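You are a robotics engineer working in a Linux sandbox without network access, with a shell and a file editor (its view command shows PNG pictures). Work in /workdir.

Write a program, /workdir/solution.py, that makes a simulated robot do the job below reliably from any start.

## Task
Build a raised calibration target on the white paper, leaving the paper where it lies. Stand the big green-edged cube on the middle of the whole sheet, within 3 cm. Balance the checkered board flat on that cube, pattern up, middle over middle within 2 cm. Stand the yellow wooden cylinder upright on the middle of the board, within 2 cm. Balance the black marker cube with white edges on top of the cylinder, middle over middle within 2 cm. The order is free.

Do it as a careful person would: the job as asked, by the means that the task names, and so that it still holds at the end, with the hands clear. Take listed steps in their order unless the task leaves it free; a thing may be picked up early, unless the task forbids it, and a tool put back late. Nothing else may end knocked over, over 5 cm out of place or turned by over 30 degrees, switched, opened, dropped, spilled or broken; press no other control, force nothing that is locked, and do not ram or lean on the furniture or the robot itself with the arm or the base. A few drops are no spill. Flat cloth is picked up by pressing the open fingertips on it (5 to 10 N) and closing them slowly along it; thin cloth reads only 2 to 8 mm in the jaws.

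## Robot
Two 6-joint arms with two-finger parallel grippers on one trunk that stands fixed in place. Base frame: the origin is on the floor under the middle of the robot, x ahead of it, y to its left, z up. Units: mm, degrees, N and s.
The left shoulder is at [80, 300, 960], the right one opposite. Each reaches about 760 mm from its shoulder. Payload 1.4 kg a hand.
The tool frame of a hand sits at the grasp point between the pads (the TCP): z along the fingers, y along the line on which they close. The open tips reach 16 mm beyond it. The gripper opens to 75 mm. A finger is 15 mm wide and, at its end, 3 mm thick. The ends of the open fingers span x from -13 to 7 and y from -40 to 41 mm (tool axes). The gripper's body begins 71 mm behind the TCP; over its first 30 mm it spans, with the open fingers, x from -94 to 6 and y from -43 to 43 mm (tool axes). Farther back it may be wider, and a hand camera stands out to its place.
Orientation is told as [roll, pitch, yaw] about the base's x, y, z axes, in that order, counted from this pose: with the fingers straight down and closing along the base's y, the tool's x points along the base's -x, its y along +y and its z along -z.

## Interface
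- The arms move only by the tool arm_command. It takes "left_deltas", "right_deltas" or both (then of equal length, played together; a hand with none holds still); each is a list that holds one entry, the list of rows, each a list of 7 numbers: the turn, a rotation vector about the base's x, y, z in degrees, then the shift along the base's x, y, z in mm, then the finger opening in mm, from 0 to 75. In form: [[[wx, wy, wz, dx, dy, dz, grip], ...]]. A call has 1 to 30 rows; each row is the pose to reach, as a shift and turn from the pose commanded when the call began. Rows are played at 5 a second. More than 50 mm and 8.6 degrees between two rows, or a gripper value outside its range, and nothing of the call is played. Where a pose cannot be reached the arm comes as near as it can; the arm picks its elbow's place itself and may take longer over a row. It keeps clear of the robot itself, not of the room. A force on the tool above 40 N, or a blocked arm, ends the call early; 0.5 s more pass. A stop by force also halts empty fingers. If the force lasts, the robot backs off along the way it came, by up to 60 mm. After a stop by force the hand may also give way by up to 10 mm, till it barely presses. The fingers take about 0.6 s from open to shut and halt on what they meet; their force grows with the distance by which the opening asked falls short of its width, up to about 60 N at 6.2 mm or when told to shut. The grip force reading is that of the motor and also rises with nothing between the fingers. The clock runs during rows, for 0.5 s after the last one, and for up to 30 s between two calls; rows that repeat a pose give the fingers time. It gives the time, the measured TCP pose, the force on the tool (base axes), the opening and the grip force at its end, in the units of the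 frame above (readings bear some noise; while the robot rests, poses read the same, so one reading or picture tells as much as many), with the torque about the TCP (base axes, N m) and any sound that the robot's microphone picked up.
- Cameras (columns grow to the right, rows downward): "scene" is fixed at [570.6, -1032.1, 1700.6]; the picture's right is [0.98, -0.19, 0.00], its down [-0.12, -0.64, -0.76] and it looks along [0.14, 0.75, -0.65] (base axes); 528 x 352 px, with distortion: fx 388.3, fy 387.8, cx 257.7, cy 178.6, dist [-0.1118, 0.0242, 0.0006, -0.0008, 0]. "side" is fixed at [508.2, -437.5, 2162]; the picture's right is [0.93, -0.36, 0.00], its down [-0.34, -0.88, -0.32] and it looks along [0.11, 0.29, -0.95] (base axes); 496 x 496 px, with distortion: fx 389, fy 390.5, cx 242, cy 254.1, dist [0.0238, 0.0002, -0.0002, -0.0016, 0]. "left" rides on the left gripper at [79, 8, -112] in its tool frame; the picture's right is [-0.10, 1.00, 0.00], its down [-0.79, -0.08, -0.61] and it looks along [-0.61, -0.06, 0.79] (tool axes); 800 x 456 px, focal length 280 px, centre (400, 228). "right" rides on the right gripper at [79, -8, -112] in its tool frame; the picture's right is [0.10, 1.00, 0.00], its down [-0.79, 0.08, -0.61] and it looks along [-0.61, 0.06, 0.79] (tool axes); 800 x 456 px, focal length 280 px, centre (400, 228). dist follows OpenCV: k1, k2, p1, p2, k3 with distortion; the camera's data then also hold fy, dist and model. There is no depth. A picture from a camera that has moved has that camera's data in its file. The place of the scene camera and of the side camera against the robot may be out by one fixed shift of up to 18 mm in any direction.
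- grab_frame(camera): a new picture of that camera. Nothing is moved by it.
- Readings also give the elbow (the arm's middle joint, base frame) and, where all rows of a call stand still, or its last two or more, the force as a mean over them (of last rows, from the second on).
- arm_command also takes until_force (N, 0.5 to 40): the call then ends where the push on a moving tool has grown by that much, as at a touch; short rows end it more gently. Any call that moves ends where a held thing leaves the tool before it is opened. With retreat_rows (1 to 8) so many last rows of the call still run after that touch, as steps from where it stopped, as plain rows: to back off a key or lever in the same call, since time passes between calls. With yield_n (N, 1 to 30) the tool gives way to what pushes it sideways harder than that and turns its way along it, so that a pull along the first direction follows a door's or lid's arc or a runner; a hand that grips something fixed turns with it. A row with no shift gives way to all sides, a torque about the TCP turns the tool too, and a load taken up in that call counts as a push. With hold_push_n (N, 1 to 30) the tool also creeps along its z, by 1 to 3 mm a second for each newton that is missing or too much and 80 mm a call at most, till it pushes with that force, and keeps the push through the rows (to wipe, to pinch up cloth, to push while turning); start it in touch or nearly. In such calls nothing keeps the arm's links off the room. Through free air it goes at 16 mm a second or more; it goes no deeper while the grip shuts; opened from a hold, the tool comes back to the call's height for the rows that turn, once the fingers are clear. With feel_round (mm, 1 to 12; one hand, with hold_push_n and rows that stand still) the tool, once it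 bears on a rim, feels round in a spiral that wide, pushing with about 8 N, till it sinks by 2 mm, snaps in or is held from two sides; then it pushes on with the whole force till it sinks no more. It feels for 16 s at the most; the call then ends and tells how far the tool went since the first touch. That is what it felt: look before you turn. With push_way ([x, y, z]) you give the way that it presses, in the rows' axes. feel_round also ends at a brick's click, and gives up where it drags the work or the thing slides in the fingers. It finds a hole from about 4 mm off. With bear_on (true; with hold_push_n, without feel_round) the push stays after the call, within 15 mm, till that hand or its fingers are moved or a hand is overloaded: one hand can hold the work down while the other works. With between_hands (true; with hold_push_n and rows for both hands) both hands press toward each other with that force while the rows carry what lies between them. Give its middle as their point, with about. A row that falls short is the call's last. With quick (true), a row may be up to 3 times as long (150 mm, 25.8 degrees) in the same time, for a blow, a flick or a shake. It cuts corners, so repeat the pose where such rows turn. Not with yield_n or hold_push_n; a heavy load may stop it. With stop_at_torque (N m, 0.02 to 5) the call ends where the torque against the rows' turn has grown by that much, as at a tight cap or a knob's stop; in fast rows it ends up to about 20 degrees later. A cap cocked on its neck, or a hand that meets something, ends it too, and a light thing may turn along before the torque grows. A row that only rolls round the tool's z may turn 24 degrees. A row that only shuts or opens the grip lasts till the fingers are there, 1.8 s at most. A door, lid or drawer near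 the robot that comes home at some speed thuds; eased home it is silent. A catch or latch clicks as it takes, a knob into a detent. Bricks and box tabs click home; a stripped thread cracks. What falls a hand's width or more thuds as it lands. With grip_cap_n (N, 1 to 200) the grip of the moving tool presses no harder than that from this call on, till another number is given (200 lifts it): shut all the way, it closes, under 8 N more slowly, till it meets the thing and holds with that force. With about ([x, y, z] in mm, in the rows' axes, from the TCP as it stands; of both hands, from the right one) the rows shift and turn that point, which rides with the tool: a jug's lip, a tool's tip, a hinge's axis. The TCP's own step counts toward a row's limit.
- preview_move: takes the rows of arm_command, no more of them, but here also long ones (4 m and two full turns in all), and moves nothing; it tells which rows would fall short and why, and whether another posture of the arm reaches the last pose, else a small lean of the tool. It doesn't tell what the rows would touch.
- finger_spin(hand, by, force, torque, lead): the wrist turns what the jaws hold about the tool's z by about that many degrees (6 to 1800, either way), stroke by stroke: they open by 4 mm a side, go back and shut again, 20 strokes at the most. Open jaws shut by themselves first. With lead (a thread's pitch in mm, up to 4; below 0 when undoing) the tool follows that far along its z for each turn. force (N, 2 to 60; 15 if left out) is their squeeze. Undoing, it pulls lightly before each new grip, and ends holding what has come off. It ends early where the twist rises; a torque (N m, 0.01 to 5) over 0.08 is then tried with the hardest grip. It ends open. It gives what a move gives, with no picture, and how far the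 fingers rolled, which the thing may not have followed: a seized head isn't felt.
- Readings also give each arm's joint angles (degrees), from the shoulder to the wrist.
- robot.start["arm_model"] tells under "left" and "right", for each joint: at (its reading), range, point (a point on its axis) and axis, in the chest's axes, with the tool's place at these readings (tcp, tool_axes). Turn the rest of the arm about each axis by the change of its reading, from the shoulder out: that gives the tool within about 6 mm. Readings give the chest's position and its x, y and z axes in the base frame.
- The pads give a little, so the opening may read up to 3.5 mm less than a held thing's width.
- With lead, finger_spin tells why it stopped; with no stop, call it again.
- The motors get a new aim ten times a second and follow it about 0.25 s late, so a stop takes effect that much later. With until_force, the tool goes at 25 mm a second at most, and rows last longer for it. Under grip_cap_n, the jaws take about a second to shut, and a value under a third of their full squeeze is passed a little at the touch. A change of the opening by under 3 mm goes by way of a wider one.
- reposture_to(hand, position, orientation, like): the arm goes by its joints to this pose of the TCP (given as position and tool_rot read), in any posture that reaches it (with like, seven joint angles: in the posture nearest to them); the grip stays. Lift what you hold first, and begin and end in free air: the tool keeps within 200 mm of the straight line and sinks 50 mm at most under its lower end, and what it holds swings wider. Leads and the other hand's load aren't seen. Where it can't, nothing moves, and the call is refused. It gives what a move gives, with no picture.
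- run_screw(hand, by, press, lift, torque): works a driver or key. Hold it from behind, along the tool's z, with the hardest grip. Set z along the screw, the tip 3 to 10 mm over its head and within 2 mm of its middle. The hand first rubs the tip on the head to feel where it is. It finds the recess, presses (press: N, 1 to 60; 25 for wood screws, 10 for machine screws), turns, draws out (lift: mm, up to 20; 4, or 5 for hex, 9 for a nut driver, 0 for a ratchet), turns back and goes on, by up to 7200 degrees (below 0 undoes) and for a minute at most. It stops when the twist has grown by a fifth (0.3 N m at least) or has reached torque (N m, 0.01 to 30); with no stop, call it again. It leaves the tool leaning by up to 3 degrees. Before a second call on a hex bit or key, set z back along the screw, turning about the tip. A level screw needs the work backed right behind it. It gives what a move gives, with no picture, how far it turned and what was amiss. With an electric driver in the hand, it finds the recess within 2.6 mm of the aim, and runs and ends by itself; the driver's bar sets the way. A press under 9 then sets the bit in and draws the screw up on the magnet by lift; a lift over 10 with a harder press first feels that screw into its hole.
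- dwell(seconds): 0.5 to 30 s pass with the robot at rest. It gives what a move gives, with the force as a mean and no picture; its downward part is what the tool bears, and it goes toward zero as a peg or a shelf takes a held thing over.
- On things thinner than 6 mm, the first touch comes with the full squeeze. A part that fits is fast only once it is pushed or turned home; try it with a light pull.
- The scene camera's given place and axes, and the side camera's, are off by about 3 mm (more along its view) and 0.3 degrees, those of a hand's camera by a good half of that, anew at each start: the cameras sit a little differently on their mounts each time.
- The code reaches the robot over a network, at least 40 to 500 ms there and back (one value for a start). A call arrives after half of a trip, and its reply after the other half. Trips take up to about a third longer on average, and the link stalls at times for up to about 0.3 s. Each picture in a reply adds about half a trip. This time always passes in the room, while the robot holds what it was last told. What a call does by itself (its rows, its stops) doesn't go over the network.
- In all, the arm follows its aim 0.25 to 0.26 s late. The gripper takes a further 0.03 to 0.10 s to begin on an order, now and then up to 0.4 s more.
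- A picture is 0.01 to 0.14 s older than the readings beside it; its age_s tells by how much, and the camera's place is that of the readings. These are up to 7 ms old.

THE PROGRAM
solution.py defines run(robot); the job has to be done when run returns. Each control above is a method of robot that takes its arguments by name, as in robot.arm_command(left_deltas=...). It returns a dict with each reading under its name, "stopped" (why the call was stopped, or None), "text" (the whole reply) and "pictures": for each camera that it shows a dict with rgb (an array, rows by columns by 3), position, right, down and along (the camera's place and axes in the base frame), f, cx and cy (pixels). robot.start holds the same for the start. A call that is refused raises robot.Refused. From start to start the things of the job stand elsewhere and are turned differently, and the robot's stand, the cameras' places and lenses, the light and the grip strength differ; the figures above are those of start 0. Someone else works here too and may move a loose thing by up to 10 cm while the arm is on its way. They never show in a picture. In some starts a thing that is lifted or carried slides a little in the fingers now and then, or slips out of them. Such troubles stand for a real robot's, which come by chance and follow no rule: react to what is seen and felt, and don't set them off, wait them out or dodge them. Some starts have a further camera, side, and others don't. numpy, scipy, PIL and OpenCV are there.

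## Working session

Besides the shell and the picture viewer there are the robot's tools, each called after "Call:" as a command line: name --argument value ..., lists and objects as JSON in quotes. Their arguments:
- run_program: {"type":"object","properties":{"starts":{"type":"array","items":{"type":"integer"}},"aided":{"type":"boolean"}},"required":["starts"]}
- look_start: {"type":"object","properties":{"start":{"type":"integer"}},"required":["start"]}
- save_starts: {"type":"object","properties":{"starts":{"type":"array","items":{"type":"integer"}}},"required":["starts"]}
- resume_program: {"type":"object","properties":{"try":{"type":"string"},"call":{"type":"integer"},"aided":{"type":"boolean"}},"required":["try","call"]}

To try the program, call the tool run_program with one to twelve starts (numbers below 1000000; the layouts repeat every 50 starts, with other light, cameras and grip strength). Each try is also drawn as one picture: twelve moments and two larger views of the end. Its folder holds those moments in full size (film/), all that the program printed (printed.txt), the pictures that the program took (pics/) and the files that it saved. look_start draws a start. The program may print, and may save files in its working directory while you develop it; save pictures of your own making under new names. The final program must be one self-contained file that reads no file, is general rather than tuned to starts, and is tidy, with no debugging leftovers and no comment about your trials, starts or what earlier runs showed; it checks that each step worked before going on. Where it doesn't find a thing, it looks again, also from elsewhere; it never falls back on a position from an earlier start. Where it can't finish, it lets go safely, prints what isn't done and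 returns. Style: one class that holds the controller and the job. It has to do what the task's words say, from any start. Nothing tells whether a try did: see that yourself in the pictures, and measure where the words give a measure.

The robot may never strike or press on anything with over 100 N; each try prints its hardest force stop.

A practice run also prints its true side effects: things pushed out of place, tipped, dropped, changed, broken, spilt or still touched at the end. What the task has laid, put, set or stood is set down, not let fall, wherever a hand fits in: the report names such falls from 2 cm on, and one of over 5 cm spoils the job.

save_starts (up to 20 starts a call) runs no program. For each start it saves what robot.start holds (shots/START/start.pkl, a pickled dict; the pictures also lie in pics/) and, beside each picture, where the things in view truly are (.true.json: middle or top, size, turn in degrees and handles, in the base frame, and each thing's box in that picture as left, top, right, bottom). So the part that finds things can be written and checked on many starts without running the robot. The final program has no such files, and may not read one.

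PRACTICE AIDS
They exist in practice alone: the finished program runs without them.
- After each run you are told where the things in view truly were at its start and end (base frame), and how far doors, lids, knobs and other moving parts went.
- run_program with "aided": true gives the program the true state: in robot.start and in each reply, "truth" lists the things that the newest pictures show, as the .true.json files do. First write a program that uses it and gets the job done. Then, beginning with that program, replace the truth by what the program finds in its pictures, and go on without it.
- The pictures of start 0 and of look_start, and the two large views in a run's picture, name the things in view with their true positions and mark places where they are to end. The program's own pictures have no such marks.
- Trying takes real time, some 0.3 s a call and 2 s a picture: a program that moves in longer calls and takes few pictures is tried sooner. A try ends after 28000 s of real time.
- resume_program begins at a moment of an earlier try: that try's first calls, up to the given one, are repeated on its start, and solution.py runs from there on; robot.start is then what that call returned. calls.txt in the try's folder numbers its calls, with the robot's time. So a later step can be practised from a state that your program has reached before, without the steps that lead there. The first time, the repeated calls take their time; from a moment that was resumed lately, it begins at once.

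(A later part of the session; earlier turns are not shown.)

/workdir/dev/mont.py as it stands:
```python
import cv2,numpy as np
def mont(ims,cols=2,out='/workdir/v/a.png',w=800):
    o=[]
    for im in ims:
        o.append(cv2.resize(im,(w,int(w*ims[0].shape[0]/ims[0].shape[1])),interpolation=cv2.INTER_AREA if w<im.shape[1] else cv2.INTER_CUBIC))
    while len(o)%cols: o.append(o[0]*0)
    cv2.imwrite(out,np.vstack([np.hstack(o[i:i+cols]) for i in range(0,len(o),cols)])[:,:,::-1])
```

```bash
cd /workdir; cat dev/p4_plan.py dev/p5_move.py
```

```text
    # ------------------------------------------------------------ room to move

    def spheres(self, hand, joints, opening):
        """Middles and radii of spheres that cover hand and forearm."""
        _, forearm, wrist, tool = self.links(hand, joints)
        finger = FINGER_SPHERES + [0, opening / 2, 0, 0]
        parts = [(tool, np.vstack([finger, finger * [1, -1, 1, 1], BODY_SPHERES, CAMERA_SPHERE[hand]])),
                 (wrist, WRIST_SPHERES), (forearm, FOREARM_SPHERES)]
        return (np.concatenate([carry_points(frame, part[:, :3]) for frame, part in parts], axis=-2),
                np.concatenate([part[:, 3] for _, part in parts]))

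    def world(self, hand, without=(), parked=False):
        """The obstacles for a hand: things by their names, and the other arm as a few big spheres."""
        other = OTHER[hand]
        own = self.held.get(hand, [None])[0]
        world = {name: pose for name, pose in self.scene().items() if name not in (*without, own, "paper")}
        elbow, forearm, _, tool = self.links(other, PARKED[other] if parked else self.joints(other))
        world["arm"] = np.vstack([carry_points(frame, points) for frame, points in (
            (tool, HAND_OUTLINE), (forearm, FOREARM_SPHERES[:, :3]),
            (elbow, np.outer([-90, -180, -270], [0, 0, 1])))])
        return world

    def room(self, points, world):
        """The distance from each point to the nearest obstacle."""
        outside = np.stack([self.edge - points[..., 0], points[..., 2] - BENCH_Z], axis=-1)
        room = np.minimum(np.linalg.norm(np.maximum(outside, 0), axis=-1) + np.minimum(outside.max(axis=-1), 0),
                          box_distance(points - PLATFORM_MIDDLE, PLATFORM_HALF))
        if not room.size:
            return room
        low, high = points.reshape(-1, 3).min(axis=0), points.reshape(-1, 3).max(axis=0)
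        for name, pose in world.items():
            for middle in pose if name == "arm" else [pose[:3, 3]]:
                if box_distance(middle - (low + high) / 2, (high - low) / 2) < 200:
                    room = np.minimum(room, np.linalg.norm(points - middle, axis=-1) - ARM_BERTH if name == "arm"
                                      else thing_distance(name, pose, points))
        return room

    def clearance(self, hand, joints, opening, world):
        points, radii = self.spheres(hand, joints, opening)
        return (self.room(points, world) - radii).min(axis=-1)

    def ease(self, hand, stations, opening, world):
        """How well the hand can pass through these tool poses (first axis): 0 is the limit, 1 ample."""
        joints = self.joints_for(hand, np.asarray(stations))
        ease = joint_margin(joints).min(axis=0) / 6
        some = ease > 0
        ease[some] = np.minimum(ease[some], self.clearance(hand, joints[:, some], opening, world).min(axis=0) / 12)
        return np.minimum(ease, 1) + 0.04 * np.clip(ease, 0, 4)

    def grip_ease(self, hand, name, tools, world):
        """The ease of taking or leaving a thing at these tool poses."""
        stations = tools, tools @ rise(-BACK_OFF), rise(LIFT) @ tools
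        return self.ease(hand, stations, APPROACH_WIDTH[name], world)

    # ------------------------------------------------------------ choosing grips

    def pick_options(self, hand, name, pose, grips, world):
        """For each grip, the ease of the best way to take the thing with it, and that tool pose."""
        if name == "board":
            tools = pose @ grips
            level = np.cross([0, 0, 1], tools[:, :3, 2])
            dips = np.array([0, 7, 14, 21])
            turns = Rotation.from_rotvec(np.multiply.outer(dips, level).reshape(-1, 3), degrees=True)
            tools = np.tile(tools, (len(dips), 1, 1, 1))
            tools[..., :3, :3] = turns.as_matrix().reshape(len(dips), -1, 3, 3) @ tools[..., :3, :3]
            extra, firmness = 0.008 * dips[:, None], np.inf
        else:
            # The closing jaws turn a lying cylinder straight, so they may meet it askew.
            frames = alike_frames(name, pose)
            skews = [0, -10, 10, -20, 20, -30, 30] if name == "cylinder" and tilt(frames[0]) > 45 else [0]
            askew = np.array([nudged(frame, [0, 0, 0, 0, 0, skew]) for frame in frames for skew in skews])
            tools = askew[:, None] @ grips
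            extra = 0.006 * np.tile(np.abs(skews), len(frames))[:, None]
            # A shallow grip reaches farther but holds less well, so it never counts as easy.
            firmness = 0.2 - thing_distance(name, np.eye(4), grips[:, :3, 3]) / 16
        ease = self.grip_ease(hand, name, tools, world) - extra
        return np.minimum(ease.max(axis=0), firmness), tools[ease.argmax(axis=0), np.arange(len(grips))]

    def place_options(self, hand, name, targets, grips, world):
        """For each grip, the ease of the best of these target poses, and that pose."""
        room, points = np.full(len(targets), np.inf), carry_points(targets, skin(name))
        for other, pose in world.items():
            if other != "arm":
                under = (other == SUPPORT[name]) & (targets[:, 2, 3] > top_of(other, pose) + 5)
                room = np.minimum(room, np.where(under, np.inf, thing_distance(other, pose, points).min(axis=1)))
        ease = self.grip_ease(hand, name, targets[:, None] @ grips, world)
        ease = np.where(room[:, None] < 14, np.minimum(ease, (room[:, None] - 4) / 12), ease)
        return ease.max(axis=0), targets[ease.argmax(axis=0)]

    def tower_targets(self, name):
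        """The poses, in every turn, that a layer may have in the tower."""
        lower = ("paper",) + LAYERS[:LAYERS.index(name)]
        base = [each for each in lower if each == "paper" or self.offset(each) < np.inf][-1]
        place = self.things[base][:2, 3]
        if base == "paper":
            way = min((foot[:2, 3] - place for foot in FOOT.values()), key=np.linalg.norm)
            place = place + way * np.clip(np.linalg.norm(way) - 675, 0, 17) / np.linalg.norm(way)
        return standing(name, place, np.arange(0, 360, 8), BENCH_Z + sum(SIZE[each][2] for each in lower))

    def free_spots(self, name, keep_off=()):
        """Places on the bare bench where a cube or the cylinder can be left."""
        spots = np.array(list(product(self.edge + np.array([50, 90, 140, 200]), range(-400, 330, 45), [BENCH_Z])))
        for other, pose in self.things.items():
            if other != name:
                level = np.column_stack([spots[:, :2], np.full(len(spots), pose[2, 3])])
                spots = spots[thing_distance(other, pose, level) > (40 if other == "paper" else 70)]
        for point in keep_off:
            spots = spots[np.linalg.norm(spots + [0, 0, 40] - point, axis=1) > 90]
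        return spots

    def spare_places(self, name):
        """Poses in which a layer can be left beside the tower; the board must overhang the edge."""
        if name == "board":
            spots, turns = [(self.edge + FOOTHOLD, y, BENCH_Z) for y in range(-400, 401, 40)], range(0, 360, 90)
        else:
            spots, turns = self.free_spots(name), range(0, 360, 30)
        return np.concatenate([standing(name, spot, turns, BENCH_Z) for spot in spots])

    def plan_move(self, name, pose, targets, without=()):
        """The best hand and grip to bring a thing from a pose to one of the targets."""
        plans = [{"ease": -1.0, "merit": -9.0}]
        grips, costs = GRIPS[name]
        for hand in SIDE:
            world = self.world(hand, (name, *without), parked=True)
            pick, tools = self.pick_options(hand, name, pose, grips, world)
            some = np.flatnonzero(pick > 0)
            if len(some):
                place, goals = self.place_options(hand, name, targets, grips[some], world)
                ease = np.minimum(pick[some], place)
                merit = ease + 0.1 * (pick[some] + place) - costs[some] - (ease < LEAST_EASE)
                merit += self.random.normal(0, self.unrest, len(some))
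                best = merit.argmax()
                tool, grip = tools[some[best]], grips[some[best]]
                plans.append({"ease": ease[best], "merit": merit[best], "hand": hand, "name": name, "tool": tool,
                              "grip": grip, "targets": targets, "stations": [tool, goals[best] @ grip]})
        return max(plans, key=lambda plan: plan["merit"])

    def plan_relay(self, name, without=(), keep_off=()):
        """A move to the free spot and turn from which a thing can best go on to the tower."""
        pose, spots, grips = self.things[name], self.free_spots(name, keep_off), GRIPS[name][0]
        lying = tilt(likest(name, pose, np.eye(4))) > 45
        plans = [{"ease": -1.0, "merit": -9.0}]
        for turns in RESTING_TURNS[name][:1 + lying] if len(spots) else []:
            frames = np.array([alike_frames(name, rise(-bottom_of(name, turn)) @ turn) for turn in turns])
            frames = shift(spots)[:, None, None] @ frames[:, ::2 if frames.shape[1] > 4 else 1]
            legs = np.full((2, len(spots), len(turns)), -1.0)
            for hand in SIDE:
                world = self.world(hand, (name, *without), parked=True)
                ends = (self.pick_options(hand, name, pose, grips, world)[0],
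                        self.place_options(hand, name, self.tower_targets(name), grips, world)[0])
                for leg, end in zip(legs, ends):
                    some = np.flatnonzero(end > max(0.7 * end.max(), 0))
                    for index in some[::len(some) // 14 + 1]:
                        ease = self.grip_ease(hand, name, frames @ grips[index], world).max(axis=-1)
                        np.maximum(leg, np.minimum(ease, end[index]), out=leg)
            merit = legs.min(axis=0) + 0.1 * legs.sum(axis=0) + 0.0005 * np.minimum(spots[:, :1] - self.edge, 100)
            merit -= 0.0002 * np.linalg.norm(spots - pose[:3, 3], axis=1)[:, None]
            best = np.unravel_index(merit.argmax(), merit.shape)
            plan = self.plan_move(name, pose, alike_frames(name, frames[best][0]), without)
            onward = self.plan_move(name, frames[best][0], self.tower_targets(name), without)
            plans.append({**plan, "ease": min(plan["ease"], onward["ease"]), "merit": merit[best], "relay": True})
        return max(plans, key=lambda plan: plan["merit"])

    def plan_pull(self, without=()):
        """The best stroke to draw the board over the front edge, with the fingertips behind its far side."""
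        pose = self.things["board"]
        sides = pose @ about("z", range(0, 360, 90)) @ shift([(75, 0, -9), (55, 0, -9)] * 2)
        start = sides[sides[:, 0, 0].argmax()]
        end = shift([self.edge + FOOTHOLD + np.linalg.norm((inverse(pose) @ start)[:2, 3]), pose[1, 3], BENCH_Z])
        goal = end @ inverse(start) @ pose
        onward = self.plan_move("board", goal, self.tower_targets("board"), without)
        sweep = carry_points(straight_line(pose, goal, 15), skin("board")[1::2])
        choices = np.array(list(product(range(10, 56, 3), (0, -15, 15))))
        plans = []
        for hand in SIDE:
            world = self.world(hand, ("board", *without), parked=True)
            strokes = np.array([[hook_pose(side, *choice, gap) for choice in choices]
                                for side, gap in ((start, HOOK_GAP), (end, 0))])
            ease = self.ease(hand, np.vstack([rise(7) @ strokes, rise(HOOK_LIFT) @ strokes]), OPEN, world)
            ease = np.minimum(ease, min(onward["ease"] + 0.2, self.room(sweep, world).min() / 10))
            merit = ease - 0.004 * choices[:, 0] - 0.005 * np.abs(choices[:, 1])
            best = merit.argmax()
            plans.append({"ease": ease[best], "merit": merit[best], "hand": hand, "name": "board",
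                          "stroke": strokes[:, best], "swept": sweep.reshape(-1, 3),
                          "stations": [*strokes[:, best], *onward.get("stations", [])]})
        return max(plans, key=lambda plan: plan["merit"])

    def ease_to_beat(self, plan, name):
        """What a detour has to promise against a plan; if the plan will do, more with each relay of the thing."""
        return plan["ease"] + 0.1 + 0.3 * self.relays[name] * (plan["ease"] >= LEAST_EASE)

    def plan_layer(self, name, without=()):
        """The next step that brings a layer nearer to its place."""
        pose = self.things[name]
        plan = self.plan_move(name, pose, self.tower_targets(name), without)
        if plan["ease"] > 0.7:
            return plan
        if name != "board":
            detour = self.plan_relay(name, without)
        elif pose[0, 3] > self.edge + FOOTHOLD + 3 and pose[2, 3] < BENCH_Z + 14:
            detour = self.plan_pull(without)
        else:
            return plan
        return detour if detour["ease"] > self.ease_to_beat(plan, name) else plan

    def plan_step(self, name):
        """As plan_layer, but a layer that rests on this one or is in the way is moved aside first."""
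        if self.burden(name):
            while self.burden(name):
                name = self.burden(name)
            return {**self.plan_move(name, self.things[name], self.spare_places(name)), "relay": True}
        plan = self.plan_layer(name)
        later = LAYERS[LAYERS.index(name) + 1:]
        blockers = [(other,) for other in later if other != "board"] + [("cylinder", "marker")] * (len(later) > 1)
        for without in blockers if plan["ease"] < 0.6 else []:
            freed = self.plan_layer(name, without)
            if freed["ease"] > max(self.ease_to_beat(plan, without[0]) + 0.2, 0.3):
                keep_off = [*carry_points(np.array(freed["stations"]), HAND_OUTLINE).reshape(-1, 3),
                            *freed.get("swept", [])]
                clearing = self.plan_relay(without[0], keep_off=keep_off)
                if clearing["ease"] > 0.2:
                    return clearing
        return plan

    # ------------------------------------------------------------ choosing viewpoints and routes

    def viewpoint(self, hand, point):
        """Joint angles from which the hand's camera sees a point well, and what that view costs."""
        outward = bearing(point - FOOT[hand][:3, 3])
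        turn, pitch, reach = np.array(list(product(range(-60, 61, 15), range(0, 81, 8), (200, 250, 310, 390, 490)))).T
        tools = pointing(outward + turn, pitch)
        cameras = point - reach[:, None] * (tools[:, :3, :3] @ SIGHT)
        tools[:, :3, 3] = cameras - tools[:, :3, :3] @ self.mount[hand][:3, 3]
        joints, world = self.joints_for(hand, tools), self.world(hand)
        points, radii = self.spheres(hand, joints, OPEN)
        height = (points[..., 2] - radii).min(axis=1) - BENCH_Z
        room = (self.room(points, world) - radii).min(axis=1)
        rays = point + np.linspace(0.4, 1, 7)[:, None, None] * (cameras - point)
        cost = (reach / 250 + (pitch / 55) ** 2 + np.abs(turn) / 200
                + np.abs(joints - self.joints(hand)).max(axis=1) / 200
                + 2 * (self.room(rays, world).min(axis=0) < 25) + self.random.normal(0, 8 * self.unrest, len(turn)))
        cost[(joint_margin(joints) < 3) | (height < 100) | (room < 45)] = np.inf
        return joints[cost.argmin()], cost.min()

    def overhead(self, hand, tool):
        """Joint angles high over a tool pose, but no higher than the way down to it is free."""
        joints = within_limits(self.joints_for(hand, rise(np.arange(0, 61, 10)) @ tool))
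        room = self.clearance(hand, joints, self.width(hand), self.world(hand))
        return joints[np.minimum.accumulate(room) >= min(room[0], 12) - 2][-1]

    def laden_clearance(self, hand, joints, world):
        """The clearance of the hand and of what it holds."""
        room = self.clearance(hand, joints, self.width(hand), world)
        if hand in self.held:
            name, grip = self.held[hand]
            poses = self.links(hand, joints)[-1] @ inverse(grip)
            room = np.minimum(room, self.room(carry_points(poses, skin(name)), world).min(axis=-1))
        return room

    def low_way(self, hand, start, goal):
        """Stops along the direct way, as low as there is room, so that a held thing has little way to fall."""
        tools, lifts = self.links(hand, np.linspace(start, goal, 20))[-1], np.arange(180, -240, -5)
        world = self.world(hand)
        del world["arm"]
        room = self.laden_clearance(hand, self.joints_for(hand, rise(lifts)[:, None] @ tools), world)
        floor = tools[:, 2, 3] + lifts[(room < BERTH).argmax(axis=0)] + 8
        apart = np.linalg.norm(tools[:, None, :2, 3] - tools[:, :2, 3], axis=-1)
        floor = (floor - 1.2 * np.maximum(apart - 20, 0)).max(axis=1)
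        heights = np.minimum(np.maximum.accumulate(floor), np.maximum.accumulate(floor[::-1])[::-1])
        return within_limits(self.joints_for(hand, rise(heights - tools[:, 2, 3]) @ tools))

    def route(self, hand, goal):
        """A free joint path to the goal, or None: direct or low if that keeps clear, else higher or nearer the body."""
        start, world = self.joints(hand), self.world(hand)
        ends = self.links(hand, np.array([start, goal]))[-1]
        inward = FOOT[hand][:3, 3] - ends[:, :3, 3]
        inward *= [1, 1, 0] / np.linalg.norm(inward[:, :2], axis=1)[:, None]
        detours = [within_limits(self.joints_for(hand, shift(inward * back + [0, 0, up]) @ ends))
                   for back in (0, 70, 160) for up in (25, 55, 100, 160, 230)]
        options = [[]] + detours + [[PARKED[hand]]] + [[a, PARKED[hand], b] for a, b in detours[2::5]]
        if hand in self.held:
            options.insert(1, self.low_way(hand, start, goal))
        best, best_slack = None, -np.inf
        for stops in options:
            path = joint_path(start, *stops, goal)
            tools, room = self.links(hand, path)[-1], self.laden_clearance(hand, path, world)
            gone = np.r_[0, np.linalg.norm(np.diff(tools[:, :3, 3], axis=0), axis=1).cumsum()]
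            wanted = np.minimum(np.minimum(room[0] + 0.1 * gone, room[-1] + 0.1 * (gone[-1] - gone)), BERTH)
            slack = (room - wanted).min()
            if slack > -3:
                return path
            if slack > best_slack and room.min() > min(5, room[0] - 1, room[-1] - 1):
                best, best_slack = path, slack
        return best

    # ------------------------------------------------------------ moving

    def play(self, hand, poses, openings):
        """Sends poses (as the arm reads them) and finger openings as one call. Gives what went wrong, if anything."""
        rows = [[*map(float, np.roll(step_between(self.command[hand], pose), 3)), float(opening)]
                for pose, opening in zip(poses, openings)]
        try:
            self.note(self.robot.arm_command(**{f"{hand}_deltas": [rows]}))
        except self.robot.Refused as refusal:
            return f"was refused a move ({refusal})"
        self.command[hand], self.opening[hand] = poses[-1], openings[-1]
        trouble = self.reading["stopped"] or ("fell short" if "out of reach" in self.reading["text"] else None)
        if trouble:
            # The robot now counts on from about where the hand is; a load has drawn it down since.
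            joints, lag = self.joints(hand), joint_lag(self.joints(hand))
            self.sag[hand] *= hand in self.held and self.holds(hand, self.held[hand][0])
            drop = self.sag[hand] - np.clip(self.sag[hand], -lag, lag)
            self.command[hand] = FOOT[hand] @ arm_frames(joints + drop)[-1]
            self.restate(hand, self.command[hand])
        return trouble

    def restate(self, hand, pose):
        """Commands a nearby pose outright, not as a step, so that robot and program agree on it again."""
        turn = Rotation.from_matrix((pose @ FINGERS_DOWN)[:3, :3]).as_euler("xyz", degrees=True)
        try:
            self.note(self.robot.reposture_to(hand=hand, position=pose[:3, 3].tolist(), orientation=turn.tolist(),
                                              like=list(self.reading[f"{hand}_joint angles"])))
        except self.robot.Refused:
            return
        self.command[hand] = self.measured[hand] if self.reading["stopped"] else pose

    def joint_aims(self, hand, path):
        """The commands that drive the arm along a joint path, and those that just keep it at each point.

        The first lead each joint by its lag and by its sag under the load; on a short way, a joint
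        that is seen to trail farther keeps that lead. The second let friction bear a part of a
        heavy load, as the robot takes too wide a gap at the end of a call for a blocked arm.
        """
        first = arm_joints(inverse(FOOT[hand]) @ self.command[hand])
        lead, lag = first - self.sag[hand] - path[0], joint_lag(path[-1])
        most = lag + (1.2 if np.abs(path - path[0]).max() < 20 else 0)
        low, high = np.clip(lead, -most, -lag), np.clip(lead, lag, most)
        sags = load_sag(path, *self.held[hand]) if hand in self.held else 0 * path
        driving = [first]
        for before, joints, sag in zip(path, path[1:], sags[1:]):
            lead = np.clip(lead + 8 * (joints - before), low, high)
            driving.append(joints + lead + sag)
        self.sag[hand] = sags[-1]
        heavy = (np.abs(sags) > lag) & (np.abs(sags).sum(axis=1, keepdims=True) > 3.5)
        keeping = np.where(heavy, path + sags - 0.9 * lag * np.sign(sags), driving)
        return np.clip([driving, keeping], JOINT_LOW + 0.3, JOINT_HIGH - 0.3)

    def follow(self, hand, path, speed):
        """Moves along a joint path, starting and ending gently, and lets the arm come to rest."""
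        aims = self.joint_aims(hand, path)
        poses = arm_frames(aims[0])[-1]
        steps = np.array([step_between(a, b) for a, b in zip(poses, poses[1:])])
        rows = np.max([np.linalg.norm(steps[:, :3], axis=1) / speed,
                       np.linalg.norm(steps[:, 3:], axis=1) / (2 + speed / 8),
                       np.abs(np.diff(aims[0], axis=0)).max(axis=1) / (2 + speed / 6)], axis=0)
        rows = np.r_[0, rows.cumsum()]
        count = int(rows[-1]) + 3
        pace = np.minimum(np.minimum(np.arange(count) + 1, count - np.arange(count)) / 3, 1)
        pace = np.r_[pace, 0, 0].cumsum()
        aims = np.apply_along_axis(lambda angles: np.interp(pace / pace[-1] * rows[-1], rows, angles), 1, aims)
        driving, keeping = FOOT[hand] @ arm_frames(aims)[-1]
        for part in np.array_split(range(len(driving)), len(driving) // 29 + 1):
            poses = [*driving[part], keeping[part[-1]]]
            trouble = self.play(hand, poses, [self.opening[hand]] * len(poses))
            if trouble and "blocked" in trouble and hand in self.held:
                # Sag under a load can pass for a block; the arm is free if it gets there after all.
                self.restate(hand, driving[part[-1]])
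                trouble = trouble if distance(self.measured[hand], poses[-1]) > 45 else None
            if trouble:
                raise RuntimeError(f"the {hand} hand {trouble}")

    def travel(self, hand, goal, may_clear=True):
        """Goes through free air; the other hand makes way if it has to."""
        path = self.route(hand, goal)
        if path is None and may_clear and OTHER[hand] not in self.held:
            self.travel(OTHER[hand], PARKED[OTHER[hand]], may_clear=False)
            path = self.route(hand, goal)
        if path is None:
            raise RuntimeError(f"no free way for the {hand} hand")
        self.follow(hand, path, CARRYING if hand in self.held else FAST)

    def glide(self, hand, tool, speed):
        """Moves the tool in a straight line."""
        path = self.joints_for(hand, straight_line(self.tool(hand), tool, 3))
        self.follow(hand, np.vstack([self.joints(hand), within_limits(path[1:])]), speed)

    def glide_exactly(self, hand, tool, speed, tolerance=2.5):
        """Glides and corrects until the tool is there."""
        for _ in range(4):
            self.glide(hand, tool, speed)
            miss = step_between(self.tool(hand), tool)
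            if np.linalg.norm(miss[:3]) > 15:
                raise RuntimeError(f"the {hand} hand is held up")
            if np.linalg.norm(miss[:3]) < tolerance and np.linalg.norm(miss[3:]) < 1.5:
                return

    def relax(self, hand):
        """Takes the command back to where the hand is, so that it neither presses nor lifts."""
        self.sag[hand] = np.zeros(6)
        step = step_between(self.command[hand], self.measured[hand])
        poses = [nudged(self.command[hand], step * part) for part in (0.25, 0.5, 0.75, 1, 1)]
        self.play(hand, poses, [self.opening[hand]] * len(poses))

    def set_fingers(self, hand, *openings):
        """Takes the fingers through these openings; if the call is cut short, straight to the last."""
        for rows in (openings, openings[-1:] * 4):
            trouble = self.play(hand, [self.command[hand]] * len(rows), rows)
            if not trouble:
                return
        raise RuntimeError(f"the {hand} hand {trouble}")

    def withdraw(self, hand):
        """Opens an empty hand and takes it out from among the things, backward or upward."""
        if self.opening[hand] == 0:
            self.set_fingers(hand, *np.linspace(self.width(hand), 50, 5).clip(0, OPEN)[1:])
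        world, tool = self.world(hand), self.tool(hand)
        if self.clearance(hand, self.joints(hand), self.width(hand), world) < 25:
            ends = [rise(up) @ tool @ rise(-back) for up, back in ((0, BACK_OFF), (BACK_OFF, 0), (30, 30))]
            ways = np.array([[nudged(tool, step_between(tool, end) * part) for end in ends]
                             for part in np.linspace(0.2, 1, 5)])
            ease = np.mean([self.ease(hand, [stations], self.width(hand), world) for stations in ways], axis=0)
            self.glide(hand, ends[ease.argmax()], SLOW)

    def park(self, hand):
        if np.abs(self.joints(hand) - PARKED[hand]).max() > 4:
            self.travel(hand, PARKED[hand])
```

```bash
cd /workdir; cat dev/p6_job.py; cat dev/devwrap.py; cat dev/c18.py; cat dev/b1.py
```

```text
    # ------------------------------------------------------------ finding things

    def look_at(self, point, *wanted, hands=SIDE):
        """Looks at a point with the free hand that sees it best. Gives the names of the things seen."""
        views = {hand: self.viewpoint(hand, point) for hand in hands if hand not in self.held}
        hand = min(views, key=lambda hand: views[hand][1], default=None)
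        if hand is None or views[hand][1] == np.inf:
            return set()
        self.travel(hand, views[hand][0])
        return self.look(hand, *wanted)

    def sweep(self, wanted, points):
        """Looks at one point after the other until the wanted things have been seen."""
        missing = set(wanted)
        for point in points:
            if missing:
                missing -= self.look_at(np.array([*point, BENCH_Z + 20][:3]), *missing)
        return missing

    def find(self, name):
        """Looks for a thing where it should be, then round about, then all over the bench."""
        near = [self.things[name][:3, 3]] if name in self.things else []
        near += [place[:2] + step for place in near for step in ((0, 0), (-90, 0), (0, 110), (0, -110), (110, 0))]
        if self.sweep([name], near + SEARCH_POINTS):
            self.things.pop(name, None)
            raise RuntimeError(f"the {LABEL[name]} is not to be seen")

    def find_edge(self):
        """Measures the bench's front edge, beside the board."""
        nearest = min(pose[0, 3] for pose in self.things.values())
        for ahead, aside in product((0, 50, -50), (0, 120, -80)):
            x = self.edge + 20 if self.edge > NEAREST_EDGE else nearest - 20
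            if "edge" in self.look_at(np.array([x - ahead, self.things["board"][1, 3] + aside, BENCH_Z]), "edge"):
                return
        raise RuntimeError("the bench's front edge is not to be seen")

    def survey(self):
        """Raises the hands, then calibrates both arms while they look the bench over."""
        for hand in SIDE:
            self.glide(hand, rise(110) @ self.tool(hand), FAST)
            self.follow(hand, joint_path(self.joints(hand), PARKED[hand]), FAST)
        for hand, side in SIDE.items():
            for x, y in SURVEY_POINTS:
                self.look_at(np.array([x, y * side, BENCH_Z]), hands=[hand])
            self.park(hand)

    # ------------------------------------------------------------ handling things

    def holds(self, hand, name):
        return -7 < self.width(hand) - GRIP_WIDTH[name] < 6

    def has_moved(self, name, before, tolerance=8):
        step = step_between(before, likest(name, self.things[name], before))
        return max(np.linalg.norm(step[:3]), 1.3 * np.linalg.norm(step[3:])) > tolerance

    def disturbed(self, name, before):
        """Whether the thing, or any other, has left the pose that it has in the scene `before`."""
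        return bool(self.doubted) or any(self.has_moved(other, pose, 8 if other == name else 20)
                                         for other, pose in before.items())

    def following(self, name, before):
        """The motion that takes a thing from where it was thought to be to where it is."""
        return likest(name, self.things[name], before) @ inverse(before)

    def close_in(self, hand, name, opening, standoff, tool):
        """Comes down to a thing in stages, looking at each. If anything has been moved, it goes back: False."""
        before, way_back = dict(self.things), []
        self.park(OTHER[hand])
        self.set_fingers(hand, opening)
        self.travel(hand, self.overhead(hand, standoff))
        if name not in self.look(hand, name):
            if name not in self.look_at(before[name][:3, 3], name, hands=[OTHER[hand]]):
                self.doubted.add(name)
                raise RuntimeError(f"the {LABEL[name]} is not where it was")
            self.park(OTHER[hand])
        for station, tolerance in ((standoff, 4), (tool, 2.5)):
            if not self.disturbed(name, before):
                way_back.insert(0, self.tool(hand))
                self.glide_exactly(hand, self.following(name, before[name]) @ station, SLOW, tolerance)
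                self.look(hand, name)
        if not self.disturbed(name, before):
            return True
        for station in way_back:
            self.glide(hand, station, SLOW)
        return False

    def pull_board(self, plan):
        """Draws the board over the front edge."""
        hand, (start, end) = plan["hand"], plan["stroke"]
        hooked = inverse(start @ shift([HOOK_GAP, 0, 0])) @ self.things["board"]
        if not self.close_in(hand, "board", OPEN, rise(18) @ start, start):
            return
        for tool in [shift([LAST_PULL, 0, 0]) @ end] * (distance(start, end) > 2 * LAST_PULL) + [end]:
            self.glide_exactly(hand, tool, SLOW, 3.5)
            expected = self.resting("board", tool @ hooked)
            self.assume("board", expected, [10, 10, 0.4, 0.25, 0.25, 6])
            if "board" not in self.look(hand, "board") or self.has_moved("board", expected, 20):
                break
        self.doubted.add("board")
        unhooked = shift([6, 0, 2]) @ self.tool(hand)
        self.glide(hand, unhooked, SLOW)
        self.glide(hand, rise(HOOK_LIFT) @ unhooked, SLOW)
        self.find_edge()

    def pick(self, plan):
        """Takes a thing and lifts it; False if something has been moved and the plan is out of date."""
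        hand, name, tool = plan["hand"], plan["name"], plan["tool"]
        if not self.close_in(hand, name, APPROACH_WIDTH[name], tool @ rise(10 - BACK_OFF), tool):
            return False
        seat = inverse(self.tool(hand)) @ likest(name, self.things[name], tool @ inverse(plan["grip"]))
        hold = inverse(plan["grip"])
        hold[[0, 2], 3] = seat[[0, 2], 3]
        self.set_fingers(hand, *np.linspace(APPROACH_WIDTH[name], GRIP_WIDTH[name] - 8, 6)[1:], 0, 0)
        self.held[hand] = name, inverse(hold)
        del self.things[name]
        sunk = max(BENCH_Z - bottom_of(name, self.scene()[name]), 0)
        self.glide(hand, rise(LIFT + sunk) @ self.tool(hand), SLOW)
        if not self.holds(hand, name):
            raise RuntimeError(f"the {LABEL[name]} is not in the fingers")
        return True

    def check_grip(self, hand, *wanted):
        """Sees how the thing sits in the fingers; the other hand looks for what this one cannot see."""
        name = self.held[hand][0]
        if not self.holds(hand, name):
            raise RuntimeError(f"the {LABEL[name]} has left the fingers")
        missing = {name, *wanted} - self.look(hand, *wanted)
        if missing:
            point = self.scene()[name][:3, 3] - [0, 0, 0 if name in missing else 40]
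            missing -= self.look_at(point, *wanted, hands=[OTHER[hand]])
        return missing

    def aim(self, hand, targets):
        """The target on which the thing is easiest to set down as it is held, a little aslant if need be."""
        name, grip = self.held[hand]
        axis, leans = ("x", [0, -7, 7, -14, 14, -21, 21]) if name == "board" else ("y", [0, -4, 4])
        grips = grip @ about(axis, leans)
        ease, poses = self.place_options(hand, name, targets, grips, self.world(hand, parked=True))
        best = np.argmax(np.minimum(ease, 0.3) - 0.015 * np.abs(leans) + (ease > 0))
        return poses[best] @ grips[best] @ inverse(grip) if ease[best] > 0 else None

    def place(self, hand, spare_places=None):
        """Sets the held thing down on the tower or on one of the spare places."""
        name, on_tower = self.held[hand][0], spare_places is None
        wanted, target = [SUPPORT[name]] * on_tower, None
        self.park(OTHER[hand])
        for turn in range(5):
            options = self.tower_targets(name) if on_tower else spare_places
            if turn:
                options = options[[np.argmin([np.linalg.norm(step_between(target, each)) for each in options])]]
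            target = self.aim(hand, options)
            if target is None:
                raise RuntimeError(f"the {LABEL[name]} cannot be set down as it is held")
            miss = step_between(self.scene()[name], rise(HOVER) @ target)
            if turn > 1 and np.hypot(*miss[:2]) < 5 and np.linalg.norm(miss[3:]) < 3 or turn == 4:
                break
            if not turn:
                self.travel(hand, within_limits(self.joints_for(hand, rise(LIFT) @ target @ self.held[hand][1])))
            elif np.hypot(*miss[:2]) < 30:
                self.glide_exactly(hand, rise(HOVER) @ target @ self.held[hand][1], SLOW, 4)
            else:
                raise RuntimeError(f"the place for the {LABEL[name]} has moved")
            missing = self.check_grip(hand, *([] if turn else wanted))
            if missing - {name} or (on_tower and self.next_layer() != name):
                self.doubted.update(wanted)
                raise RuntimeError(f"the {LABEL[SUPPORT[name]]} is not where it was")
        self.set_down(hand, target)
        (self.placings if on_tower else self.relays)[name] += 1

    def set_down(self, hand, target):
        """Lowers the held thing, lets what is under it take its weight, lets go and draws back."""
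        name, grip = self.held[hand]
        for _ in range(3):
            self.glide(hand, rise(-1.5) @ target @ grip, CREEPING)
            if self.scene()[name][2, 3] < target[2, 3] + 1:
                break
        self.relax(hand)
        pose = self.scene()[name]
        self.set_fingers(hand, *np.linspace(GRIP_WIDTH[name] - 2, APPROACH_WIDTH[name], 5), APPROACH_WIDTH[name])
        del self.held[hand]
        self.assume(name, self.resting(name, pose), [4, 4, 0.4, 0.25, 0.25, 4])
        support = SLOT[SUPPORT[name]]
        self.covariance[support, support] += np.diag(np.square(JOSTLE))
        self.doubted.add(name)
        self.fallen.discard(name)
        self.failed_placings = 0
        self.glide(hand, self.tool(hand) @ rise(-BACK_OFF), SLOW)
        self.look(hand)

    # ------------------------------------------------------------ the job

    def burden(self, name):
        """The layer that rests on a thing, if there is one."""
        lower = self.things[name]
        for other, pose in self.things.items():
            if other in LAYERS and other != name and abs(bottom_of(other, pose) - top_of(name, lower)) < 6 \
                    and thing_distance(name, lower, np.r_[pose[:2, 3], lower[2, 3]]) < 3:
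                return other
        return None

    def offset(self, name):
        """How far a layer is from the middle of its support; infinite if it does not stand on it."""
        below = SUPPORT.get(name)
        if name not in self.things or below not in self.things:
            return np.inf
        pose, support = likest(name, self.things[name], np.eye(4)), self.things[below]
        offset = float(np.hypot(*(pose - support)[:2, 3]))
        stands = tilt(pose) < 8 and abs(bottom_of(name, pose) - top_of(below, support)) < 6 and offset < 60
        return offset if stands and (below == "paper" or self.offset(below) < np.inf) else np.inf

    def next_layer(self):
        """The lowest layer that was not set down well enough; the limit is tighter while it is bare."""
        in_hand = [name for name, _ in self.held.values()]
        for name, upper in zip(LAYERS, LAYERS[1:] + (None,)):
            lenient = upper in in_hand or self.offset(upper) < np.inf or self.placings[name] > 2
            if name in self.fallen or self.offset(name) > (ALLOWED_OFFSET if lenient else WANTED_OFFSET)[name]:
                return name
        return None

    def resume_placing(self, hand, next_layer):
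        """Goes on with a thing that is still held; after several failures it is put aside for a new grip."""
        name = self.held[hand][0]
        spare_places = self.spare_places(name)
        due = name == next_layer and self.aim(hand, self.tower_targets(name)) is not None
        regrip = self.failed_placings > 2 and self.aim(hand, spare_places) is not None
        if self.failed_placings > 4:
            self.let_go(hand)
        else:
            self.place(hand, None if due and not regrip else spare_places)

    def work(self):
        """Does one step; False when nothing is left to do."""
        in_hand = [name for name, _ in self.held.values()]
        for name in (*reversed(LAYERS), "paper", "blue"):
            if name in self.things:
                if name in self.doubted and not self.burden(name):
                    self.find(name)
            elif name not in (*in_hand, "blue"):
                self.find(name)
        self.doubted.clear()
        if self.edge == NEAREST_EDGE:
            self.find_edge()
        name = self.next_layer()
        if self.held:
            self.resume_placing(next(iter(self.held)), name)
            return True
        if name is None:
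            return False
        plan = self.plan_step(name)
        if plan["ease"] < LEAST_EASE:
            self.fallen.discard(name)
            raise RuntimeError(f"no way to take the {LABEL[name]}")
        if "stroke" in plan:
            self.pull_board(plan)
        elif self.pick(plan):
            self.place(plan["hand"], plan["targets"] if plan.get("relay") else None)
        return True

    def recover(self):
        """After a setback: notes what has left the fingers, draws the hands back and doubts the tower."""
        self.unrest = min(self.unrest + 0.015, 0.1)
        for hand, (name, _) in list(self.held.items()):
            pose = self.scene()[name]
            if not self.holds(hand, name):
                del self.held[hand]
                self.assume(name, self.resting(name, pose), ANYWHERE_FLAT)
                self.doubted.add(name)
                self.fallen.add(name)
            else:
                self.failed_placings += 1
                if bottom_of(name, pose) < self.level_under(name, pose) + LIFT - 10:
                    self.glide(hand, rise(LIFT - 10) @ self.tool(hand), SLOW)
        if not self.held:
            self.doubted |= {name for name in LAYERS if self.offset(name) < np.inf}
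        for step, hand in product((self.withdraw, self.park), SIDE):
            if hand not in self.held:
                self.attempt(step, hand)

    def attempt(self, step, *arguments):
        """Runs a step; gives None and tells why if it meets a setback."""
        try:
            return step(*arguments) is not False
        except (RuntimeError, ValueError, cv2.error, self.robot.Refused) as trouble:
            print(f"Setback: {trouble}.")
            return None

    def let_go(self, hand):
        """Leaves a held thing on a spare place or, failing that, on what is under it well behind the edge."""
        if hand in self.held:
            self.attempt(self.place, hand, self.spare_places(self.held[hand][0]))
        if hand in self.held:
            name, grip = self.held[hand]
            pose = self.scene()[name]
            pose[0, 3] = max(pose[0, 3], self.edge + 2 * FOOTHOLD)
            self.glide_exactly(hand, pose @ grip, SLOW, 8)
            self.set_down(hand, rise(self.level_under(name, pose) - bottom_of(name, pose)) @ pose)

    def build(self):
        """Works until a last look shows the tower finished, or until nothing helps any more."""
        self.attempt(self.survey)
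        checked, setbacks = False, 0
        for _ in range(45):
            busy = self.attempt(self.work)
            if busy is None:
                setbacks += 1
                self.attempt(self.recover)
            if setbacks > 14 or (busy is False and checked):
                break
            checked = busy is False
            if checked:
                self.doubted.update(LAYERS)
        for step, hand in product((self.let_go, self.withdraw, self.park), SIDE):
            self.attempt(step, hand)
        self.report()

    def report(self):
        for name in LAYERS:
            offset, below = self.offset(name), LABEL[SUPPORT[name]]
            if offset == np.inf:
                print(f"Not done: the {LABEL[name]} is not stacked on the {below}.")
            else:
                verdict = "Done" if offset <= ALLOWED_OFFSET[name] else "Not done"
                print(f"{verdict}: the {LABEL[name]} is {offset:.0f} mm from the middle of the {below}.")


def run(robot):
    TowerBuilder(robot).build()


import pickle, time, traceback
np.set_printoptions(precision=1,suppress=True,linewidth=200)
def true_things(T):
    o={}
    for t in T or []:
        n={'calibration board':'board','marker cube':'marker','wooden cylinder':'cylinder','paper sheet':'paper','test cube':'green'}.get(t['name'])
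        if n=='green' and t['size'][0]<50: n='blue' if t['size'][0]>35 else None
        if n: o[n]=t
    return o
class Spy:
    def __init__(s,r): s.r=r; s.start=r.start; s.Refused=r.Refused; s.n=0; s.last=None
    def arm_command(s,**k): s.n+=1; return s.r.arm_command(**k)
    def reposture_to(s,**k): s.n+=1; return s.r.reposture_to(**k)
    def grab_frame(s,**k): s.n+=1; s.last=s.r.grab_frame(**k); return s.last
class Dev(TowerBuilder):
    def report(s): print('offsets',np.array([s.offset(n) for n in LAYERS]))
    log=[]; k=0
    def say(s,*a): print('[%d %.0fs]'%(s.robot.n,s.reading['time_s']),*a,file=open('log.txt','a'))
    def attempt(s,step,*a):
        def logged():
            try: return step(*a)
            except RuntimeError as e: s.say('Setback',e); raise
        return super().attempt(logged)
    def take_view(s,hand):
        s.view=super().take_view(hand)
        return s.view
    def follow(s,hand,path,speed):
        q0=s.joints(hand); a0=arm_joints(inverse(FOOT[hand])@s.command[hand])
        try: super().follow(hand,path,speed)
        finally:
            s.log.append(dict(hand=hand,path=path,speed=speed,q0=q0,a0=a0,q=s.joints(hand),a=arm_joints(inverse(FOOT[hand])@s.command[hand]),held=s.held.get(hand),sag=s.sag[hand].copy(),raw=s.reading[hand+'_joint angles'],n=s.robot.n))
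            pickle.dump(s.log,open('moves.pkl','wb'))
    def play(s,hand,poses,openings):
        t=super().play(hand,poses,openings)
        if t: s.say('TROUBLE',t,len(poses),[l for l in s.reading['text'].split('\n') if 'reach' in l or 'sound' in l or 'hear' in l])
        return t
    def restate(s,hand,pose):
        t=s.reading['time_s']; m=s.measured[hand]; super().restate(hand,pose); s.say('RESTATE',hand,'dt %.1f'%(s.reading['time_s']-t),'moved',step_between(m,s.measured[hand]),'dev',step_between(s.measured[hand],pose),s.reading['stopped'])
    def look(s,hand,*w):
        import copy
        state=copy.deepcopy({k:v for k,v in s.__dict__.items() if k not in ('robot','view','reading')}); state['reading']={k:v for k,v in s.reading.items() if k!='pictures'}
        held=dict(s.held); seen=super().look(hand,*w); T=true_things(s.robot.last.get('truth')); sc=s.scene(); o=''
        for n in SIZE:
            if n in seen:
                o+=' '+n[:3]
                if n in T: o+=str(sc[n][:3,3]-T[n]['centre'])+('t%d/%s'%(tilt(likest(n,sc[n],np.eye(4))),T[n].get('tilt')) if T[n].get('tilt') else '')
        for h,(n,g) in s.held.items(): o+=' grip%s'%step_between(inverse(held[h][1]),inverse(g))
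        if 'edge' in seen: o+=' edge %.1f'%s.edge
        pic=s.robot.last['pictures'][hand]; im=pic['rgb'].copy()
        for n,p in sc.items():
            for j,(ch,e) in enumerate(edge_sets(s.view,n,p)):
                for u in project(s.view,e[:,:3])[0] if len(e) else []: cv2.circle(im,(int(round(u[0])),int(round(u[1]))),0,((255,0,0) if n in seen else (0,0,255)),-1)
        cv2.putText(im,'%d %s'%(s.k,hand),(5,445),0,.7,(255,255,0),2)
        cv2.imwrite('look%02d.jpg'%s.k,im[:,:,::-1],[cv2.IMWRITE_JPEG_QUALITY,92])
        pickle.dump(dict(state=state,hand=hand,wanted=w,pic=pic,truth=T),open('look%02d.pkl'%s.k,'wb'))
        s.say('look%d'%s.k,hand[0],o); s.k+=1
        return seen
    def tell(s,tag,hand,tool):
        s.say('  ',tag,hand[0],'miss',step_between(tool,s.tool(hand)),'F',np.array(s.reading[hand+'_ft_force']).round(),'w',s.width(hand),'at',tool[:3,3].round(),'el %d'%s.joints(hand)[2])
    def glide(s,hand,tool,speed): super().glide(hand,tool,speed); s.tell('glide',hand,tool)
    def relax(s,hand): t=s.tool(hand); super().relax(hand); s.tell('unload',hand,t)
    def travel(s,hand,goal,may_clear=True): super().travel(hand,goal,may_clear); s.tell('travel',hand,s.links(hand,goal)[-1])
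    def set_fingers(s,hand,*o): t=s.tool(hand); super().set_fingers(hand,*o); s.say('   fingers',hand[0],o[-1],s.width(hand),s.reading[hand+'_grip_force'],step_between(t,s.tool(hand)))
    def plan_step(s,name):
        p=super().plan_step(name)
        if 'hand' not in p: s.say('NO PLAN',name); return p
        t=p['stroke'][0] if 'stroke' in p else p['tool']
        s.say('PLAN',p['name'],'pull' if 'stroke' in p else 'relay' if p.get('relay') else 'direct',p['hand'],'ease %.2f pitch %d heading %d'%(p['ease'],np.degrees(np.arccos(-t[2,2])),bearing(t[:3,2])),'offsets',np.array([s.offset(n) for n in LAYERS]),'grip',p['grip'][:3,3] if 'grip' in p else '')
        return p
def run(robot):
    b=Dev(Spy(robot))
    b.build()
    b.say('END offsets',np.array([b.offset(n) for n in LAYERS]))
exec(open('load.py').read())
from PIL import Image
b,d=restore('047_start519',44)
def pic(n):
    j=json.load(open(f'/workdir/runs/043_start519/pics/{n}.json')); j['rgb']=np.array(Image.open(f'/workdir/runs/043_start519/pics/{n}.png').convert('RGB')); return j
b.things['board']=nudged(b.things['board'],[2,1,0,0,0,9])
ims=[]
for n in ('176_right','178_left','180_right','185_right'):
    h=n[4:]; p=pic(n); b.robot.grab_frame=lambda camera:{'pictures':{camera:p}}
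    g0=b.held['right'][1]; t=time.time(); seen=b.look(h,*(['board'] if n<'179' else []))
    print(n,seen,'%.1fs'%(time.time()-t),step_between(inverse(g0),inverse(b.held['right'][1])),b.scene()['cylinder'][:3,3],tilt(b.scene()['cylinder']),b.things['board'][:3,3],bearing(b.things['board'][:3,0]))
    v=viewof(b,dict(hand=h)); ims.append(crop(v,p['rgb'],'cylinder',b.scene()['cylinder'],label=n))
    if h=='right':
        for dz in range(-24,25,4):
            q=rise(dz)@b.scene()['cylinder']; print('   ',dz,{k:round(float(x),2) for k,x in judge_pose(v,'cylinder',q).items()})
Image.fromarray(np.hstack(ims)).save('/workdir/v/c18.png')
# replay of stored looks with the present vision code
exec(open('load.py').read())
from multiprocessing import Pool
cv2.setNumThreads(1)
def one(f):
    b,d=restore(f); before=b.scene(); held={n:h for h,(n,g) in b.held.items()}; g0=dict(b.held); tv=b.take_view; V={}
    def take(h): V['v']=tv(h); return V['v']
    b.take_view=take; t=time.time(); seen=b.look(d['hand'],*d['wanted']); t=time.time()-t; v=V['v']; sc=b.scene(); T=d['truth']
    err={n:sc[n][:3,3]-T[n]['centre'] for n in seen if n in T}
    o=[]
    for n in sc:
        part=part_in_sight(v,n,sc[n]); dist=distance(sc[n],v['pose'])
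        if n not in seen and not (n=="board" and held.get(n)==d["hand"]) and (n in held or n in d['wanted'] or part>0.7 and dist<350 and n in LAYERS): o.append('MISS %s%s(%.1f,%d)'%(n,'*'*(n in held),part,dist))
    return f,d['hand'],err,held,o,t,{n:(tilt(likest(n,sc[n],np.eye(4))),T[n].get('tilt',0),distance(sc[n],v['pose'])) for n in err}
if __name__=='__main__':
    fs=sorted(f for r in sys.argv[1:] for f in glob.glob(f'/workdir/runs/{r}/look*.pkl'))
    with Pool(2) as p: res=p.map(one,fs)
    gauge={}; stats={}
    for f,h,err,held,o,t,tl in res:
        run=f.split('/')[-2]; k=int(f[-6:-4]) if f[-7]=='k' else int(f[-7:-4]); ref=[e for n,e in err.items() if n in ('board','green','paper','marker') and n not in held]
        if ref: gauge[run]=np.mean(ref,0)*[1,1,0]
        if k<8: continue
        for n,e in err.items():
            e=e-gauge[run]; stats.setdefault(n+'*'*(n in held),[]).append(np.r_[e,abs(tl[n][0]-tl[n][1])])
            if n!='blue' and (np.linalg.norm(e)>4.5 or abs(tl[n][0]-tl[n][1])>3): o.append('OFF %s%s %s t%d/%d d%d'%(n,'*'*(n in held),e,*tl[n]))
        if o: print(run,k,h[0],' '.join(o))
    for n,e in sorted(stats.items()): e=np.array(e); print(n,len(e),'mean',e.mean(0),'sd',e.std(0))
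    print('time',np.percentile([r[5] for r in res],[50,90,100]))
```

```bash
cd /workdir; ls runs/043_start519; cat dev/load.py; cat dev/tiptest.py; cat dev/droptest.py; cat summ.py; grep -l "cylinder has left\|cylinder is not in the fingers" runs/*/log.txt runs/*/printed.txt | head -50; ls runs | wc -l; df -h /workdir | tail -1
```

```text
calls.txt
film
film.png
pics
printed.txt
solution.py
import pickle,sys,glob,json,time,os
D=os.path.dirname(os.path.abspath(__file__)) if '__file__' in globals() else '/workdir/dev'
exec(compile(''.join(open(f).read() for f in sorted(glob.glob('/workdir/dev/p[0-9]_*.py'))),'/workdir/v/all.py','exec'))
open('/workdir/v/all.py','w').write(''.join(open(f).read() for f in sorted(glob.glob('/workdir/dev/p[0-9]_*.py'))))
np.set_printoptions(precision=1,suppress=True,linewidth=170)
from mont import mont
def true_things(T):
    o={}
    for t in T:
        n={'calibration board':'board','marker cube':'marker','wooden cylinder':'cylinder','paper sheet':'paper','test cube':'green'}.get(t['name'])
        if n=='green' and t['size'][0]<50: n='blue' if t['size'][0]>35 else None
        if n=='paper':
            c=np.array(t['own_corners']); d=c[1]-c[0]+c[2]-c[3]; o[n]=shift(np.r_[t['centre'][:2],860.25])@about('z',bearing(d))
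        elif n: o[n]=shift(t['centre'])@about('z',t.get('yaw',0))
    return o
def layout(n):
    T=[]
    for f in glob.glob(f'/workdir/shots/{n}/pics/*.true.json'):
        j=json.load(open(f)); T+=j if isinstance(j,list) else j.get('things',j.get('truth'))
    return true_things(T)
def draw(rgb,view,things):
    im=cv2.resize(rgb,None,fx=2,fy=2,interpolation=cv2.INTER_CUBIC)
    for n,p in things.items():
        for k,(ch,e) in enumerate(edge_sets(view,n,p)):
            if len(e):
                for u in project(view,e[:,:3])[0]: cv2.circle(im,(int(u[0]*2+1),int(u[1]*2+1)),1,(255,0,0) if k==0 else (0,0,255),-1)
    return im
class R: pass
def restore(f,k=None):
    if k is not None: f=f'/workdir/runs/{f}/look{k:02d}.pkl'
    d=pickle.load(open(f,'rb')); b=TowerBuilder.__new__(TowerBuilder); b.__dict__.update(d['state']); r=R(); r.grab_frame=lambda camera:{'pictures':{camera:d['pic']}}; b.robot=r; b.note(b.reading) if 'measured' not in d['state'] else 0
    return b,d
def viewof(b,d):
    h=d['hand']; v=b.take_view(h); v['pose']=b.camera(h,b.joints(h),b.errors[h]); v['things']=b.scene(); return v
def crop(v,rgb,n,p,size=520,reach=4,label=''):
    u=project(v,carry_points(p,corners(n)))[0]; c=(u.min(0)+u.max(0))/2; h=np.ptp(u,axis=0).max()/2+14; z=size/2/h
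    M=np.array([[z,0,size/2-z*c[0]],[0,z,size/2-z*c[1]]]); im=cv2.warpAffine(rgb,M,(size,size),flags=cv2.INTER_CUBIC)
    for ch,e in edge_sets(v,n,p):
        if len(e):
            f=match_edges(v,ch,e,reach)[0]; px=project(v,e[:,:3])[0]
            for q,o,nn in zip(px,f,e[:,3:5]):
                a=tuple((M@[*q,1]).round().astype(int).tolist()); cv2.circle(im,a,1,(0,0,255) if np.isfinite(o) else (255,0,0),-1)
                if np.isfinite(o): cv2.circle(im,tuple((M@[*(q+nn*o),1]).round().astype(int).tolist()),1,(0,255,0),-1)
    j=judge_pose(v,n,p); cv2.putText(im,'%s s%.2f m%.2f'%(label,j['share'],j['merit']),(4,size-8),0,.6,(255,0,255),2)
    return im
class Tip(Dev):
    used=set()
    def plan_step(s,name):
        seat={'green':(15,20),'cylinder':(30,9)}.get(name)
        if not seat or name in s.used: return super().plan_step(name)
        keep=GRIPS[name]; GRIPS[name]=block_grips(seat)
        try: return super().plan_step(name)
        finally: GRIPS[name]=keep
    def pick(s,plan):
        ok=super().pick(plan)
        if ok: s.used.add(plan['name'])
        return ok
def run(robot):
    Tip.used=set(); b=Tip(Spy(robot)); b.build()

class Dropper(Dev):
    def __init__(s,robot):
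        super().__init__(robot)
        rng=np.random.default_rng(int(robot.start['pictures']['left']['rgb'].sum()))
        s.todo={'board':rng.uniform(.25,.95), str(rng.choice(['green','cylinder','cylinder','marker'])):rng.uniform(.3,.95)}
        if rng.random()<.3: del s.todo['board']
    def follow(s,hand,path,speed,bearing_load=True):
        if hand in s.held and speed==CARRYING and s.held[hand][0] in s.todo:
            n=s.held[hand][0]; f=s.todo.pop(n)
            super().follow(hand,path[:max(2,int(len(path)*f))],speed,bearing_load)
            s.say('DROP',n,'%.2f'%f,s.scene()[n][:3,3])
            s.set_fingers(hand,75,75,75,75,75); s.set_fingers(hand,0,0,0,0)
            raise RuntimeError('test drop')
        return super().follow(hand,path,speed,bearing_load)
def run(robot):
    b=Dropper(Spy(robot))
    b.build()
    b.say('END offsets',np.array([b.offset(n) for n in LAYERS]))
import json,pickle,glob,os
for i in range(30):
    s=pickle.load(open(f'shots/{i}/start.pkl','rb'))
    th={}
    for f in glob.glob(f'shots/{i}/pics/*.true.json'):
        for t in json.load(open(f))['things']:
            th[(t['name'],str(t.get('size')),str(t.get('centre')))]=t
    print(i,list(s['pictures']),s['left_position'],s['right_position'],s['chest position'],s['pictures']['scene']['position'],s['pictures']['scene']['rgb'].shape,s['pictures']['scene']['f'])
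    for t in th.values():
        print('    ',t['name'],t.get('centre',t.get('top')),t.get('size'),t.get('yaw'),t.get('corners','') )
205
/dev/vda        252G   15G   67G  19% /
```

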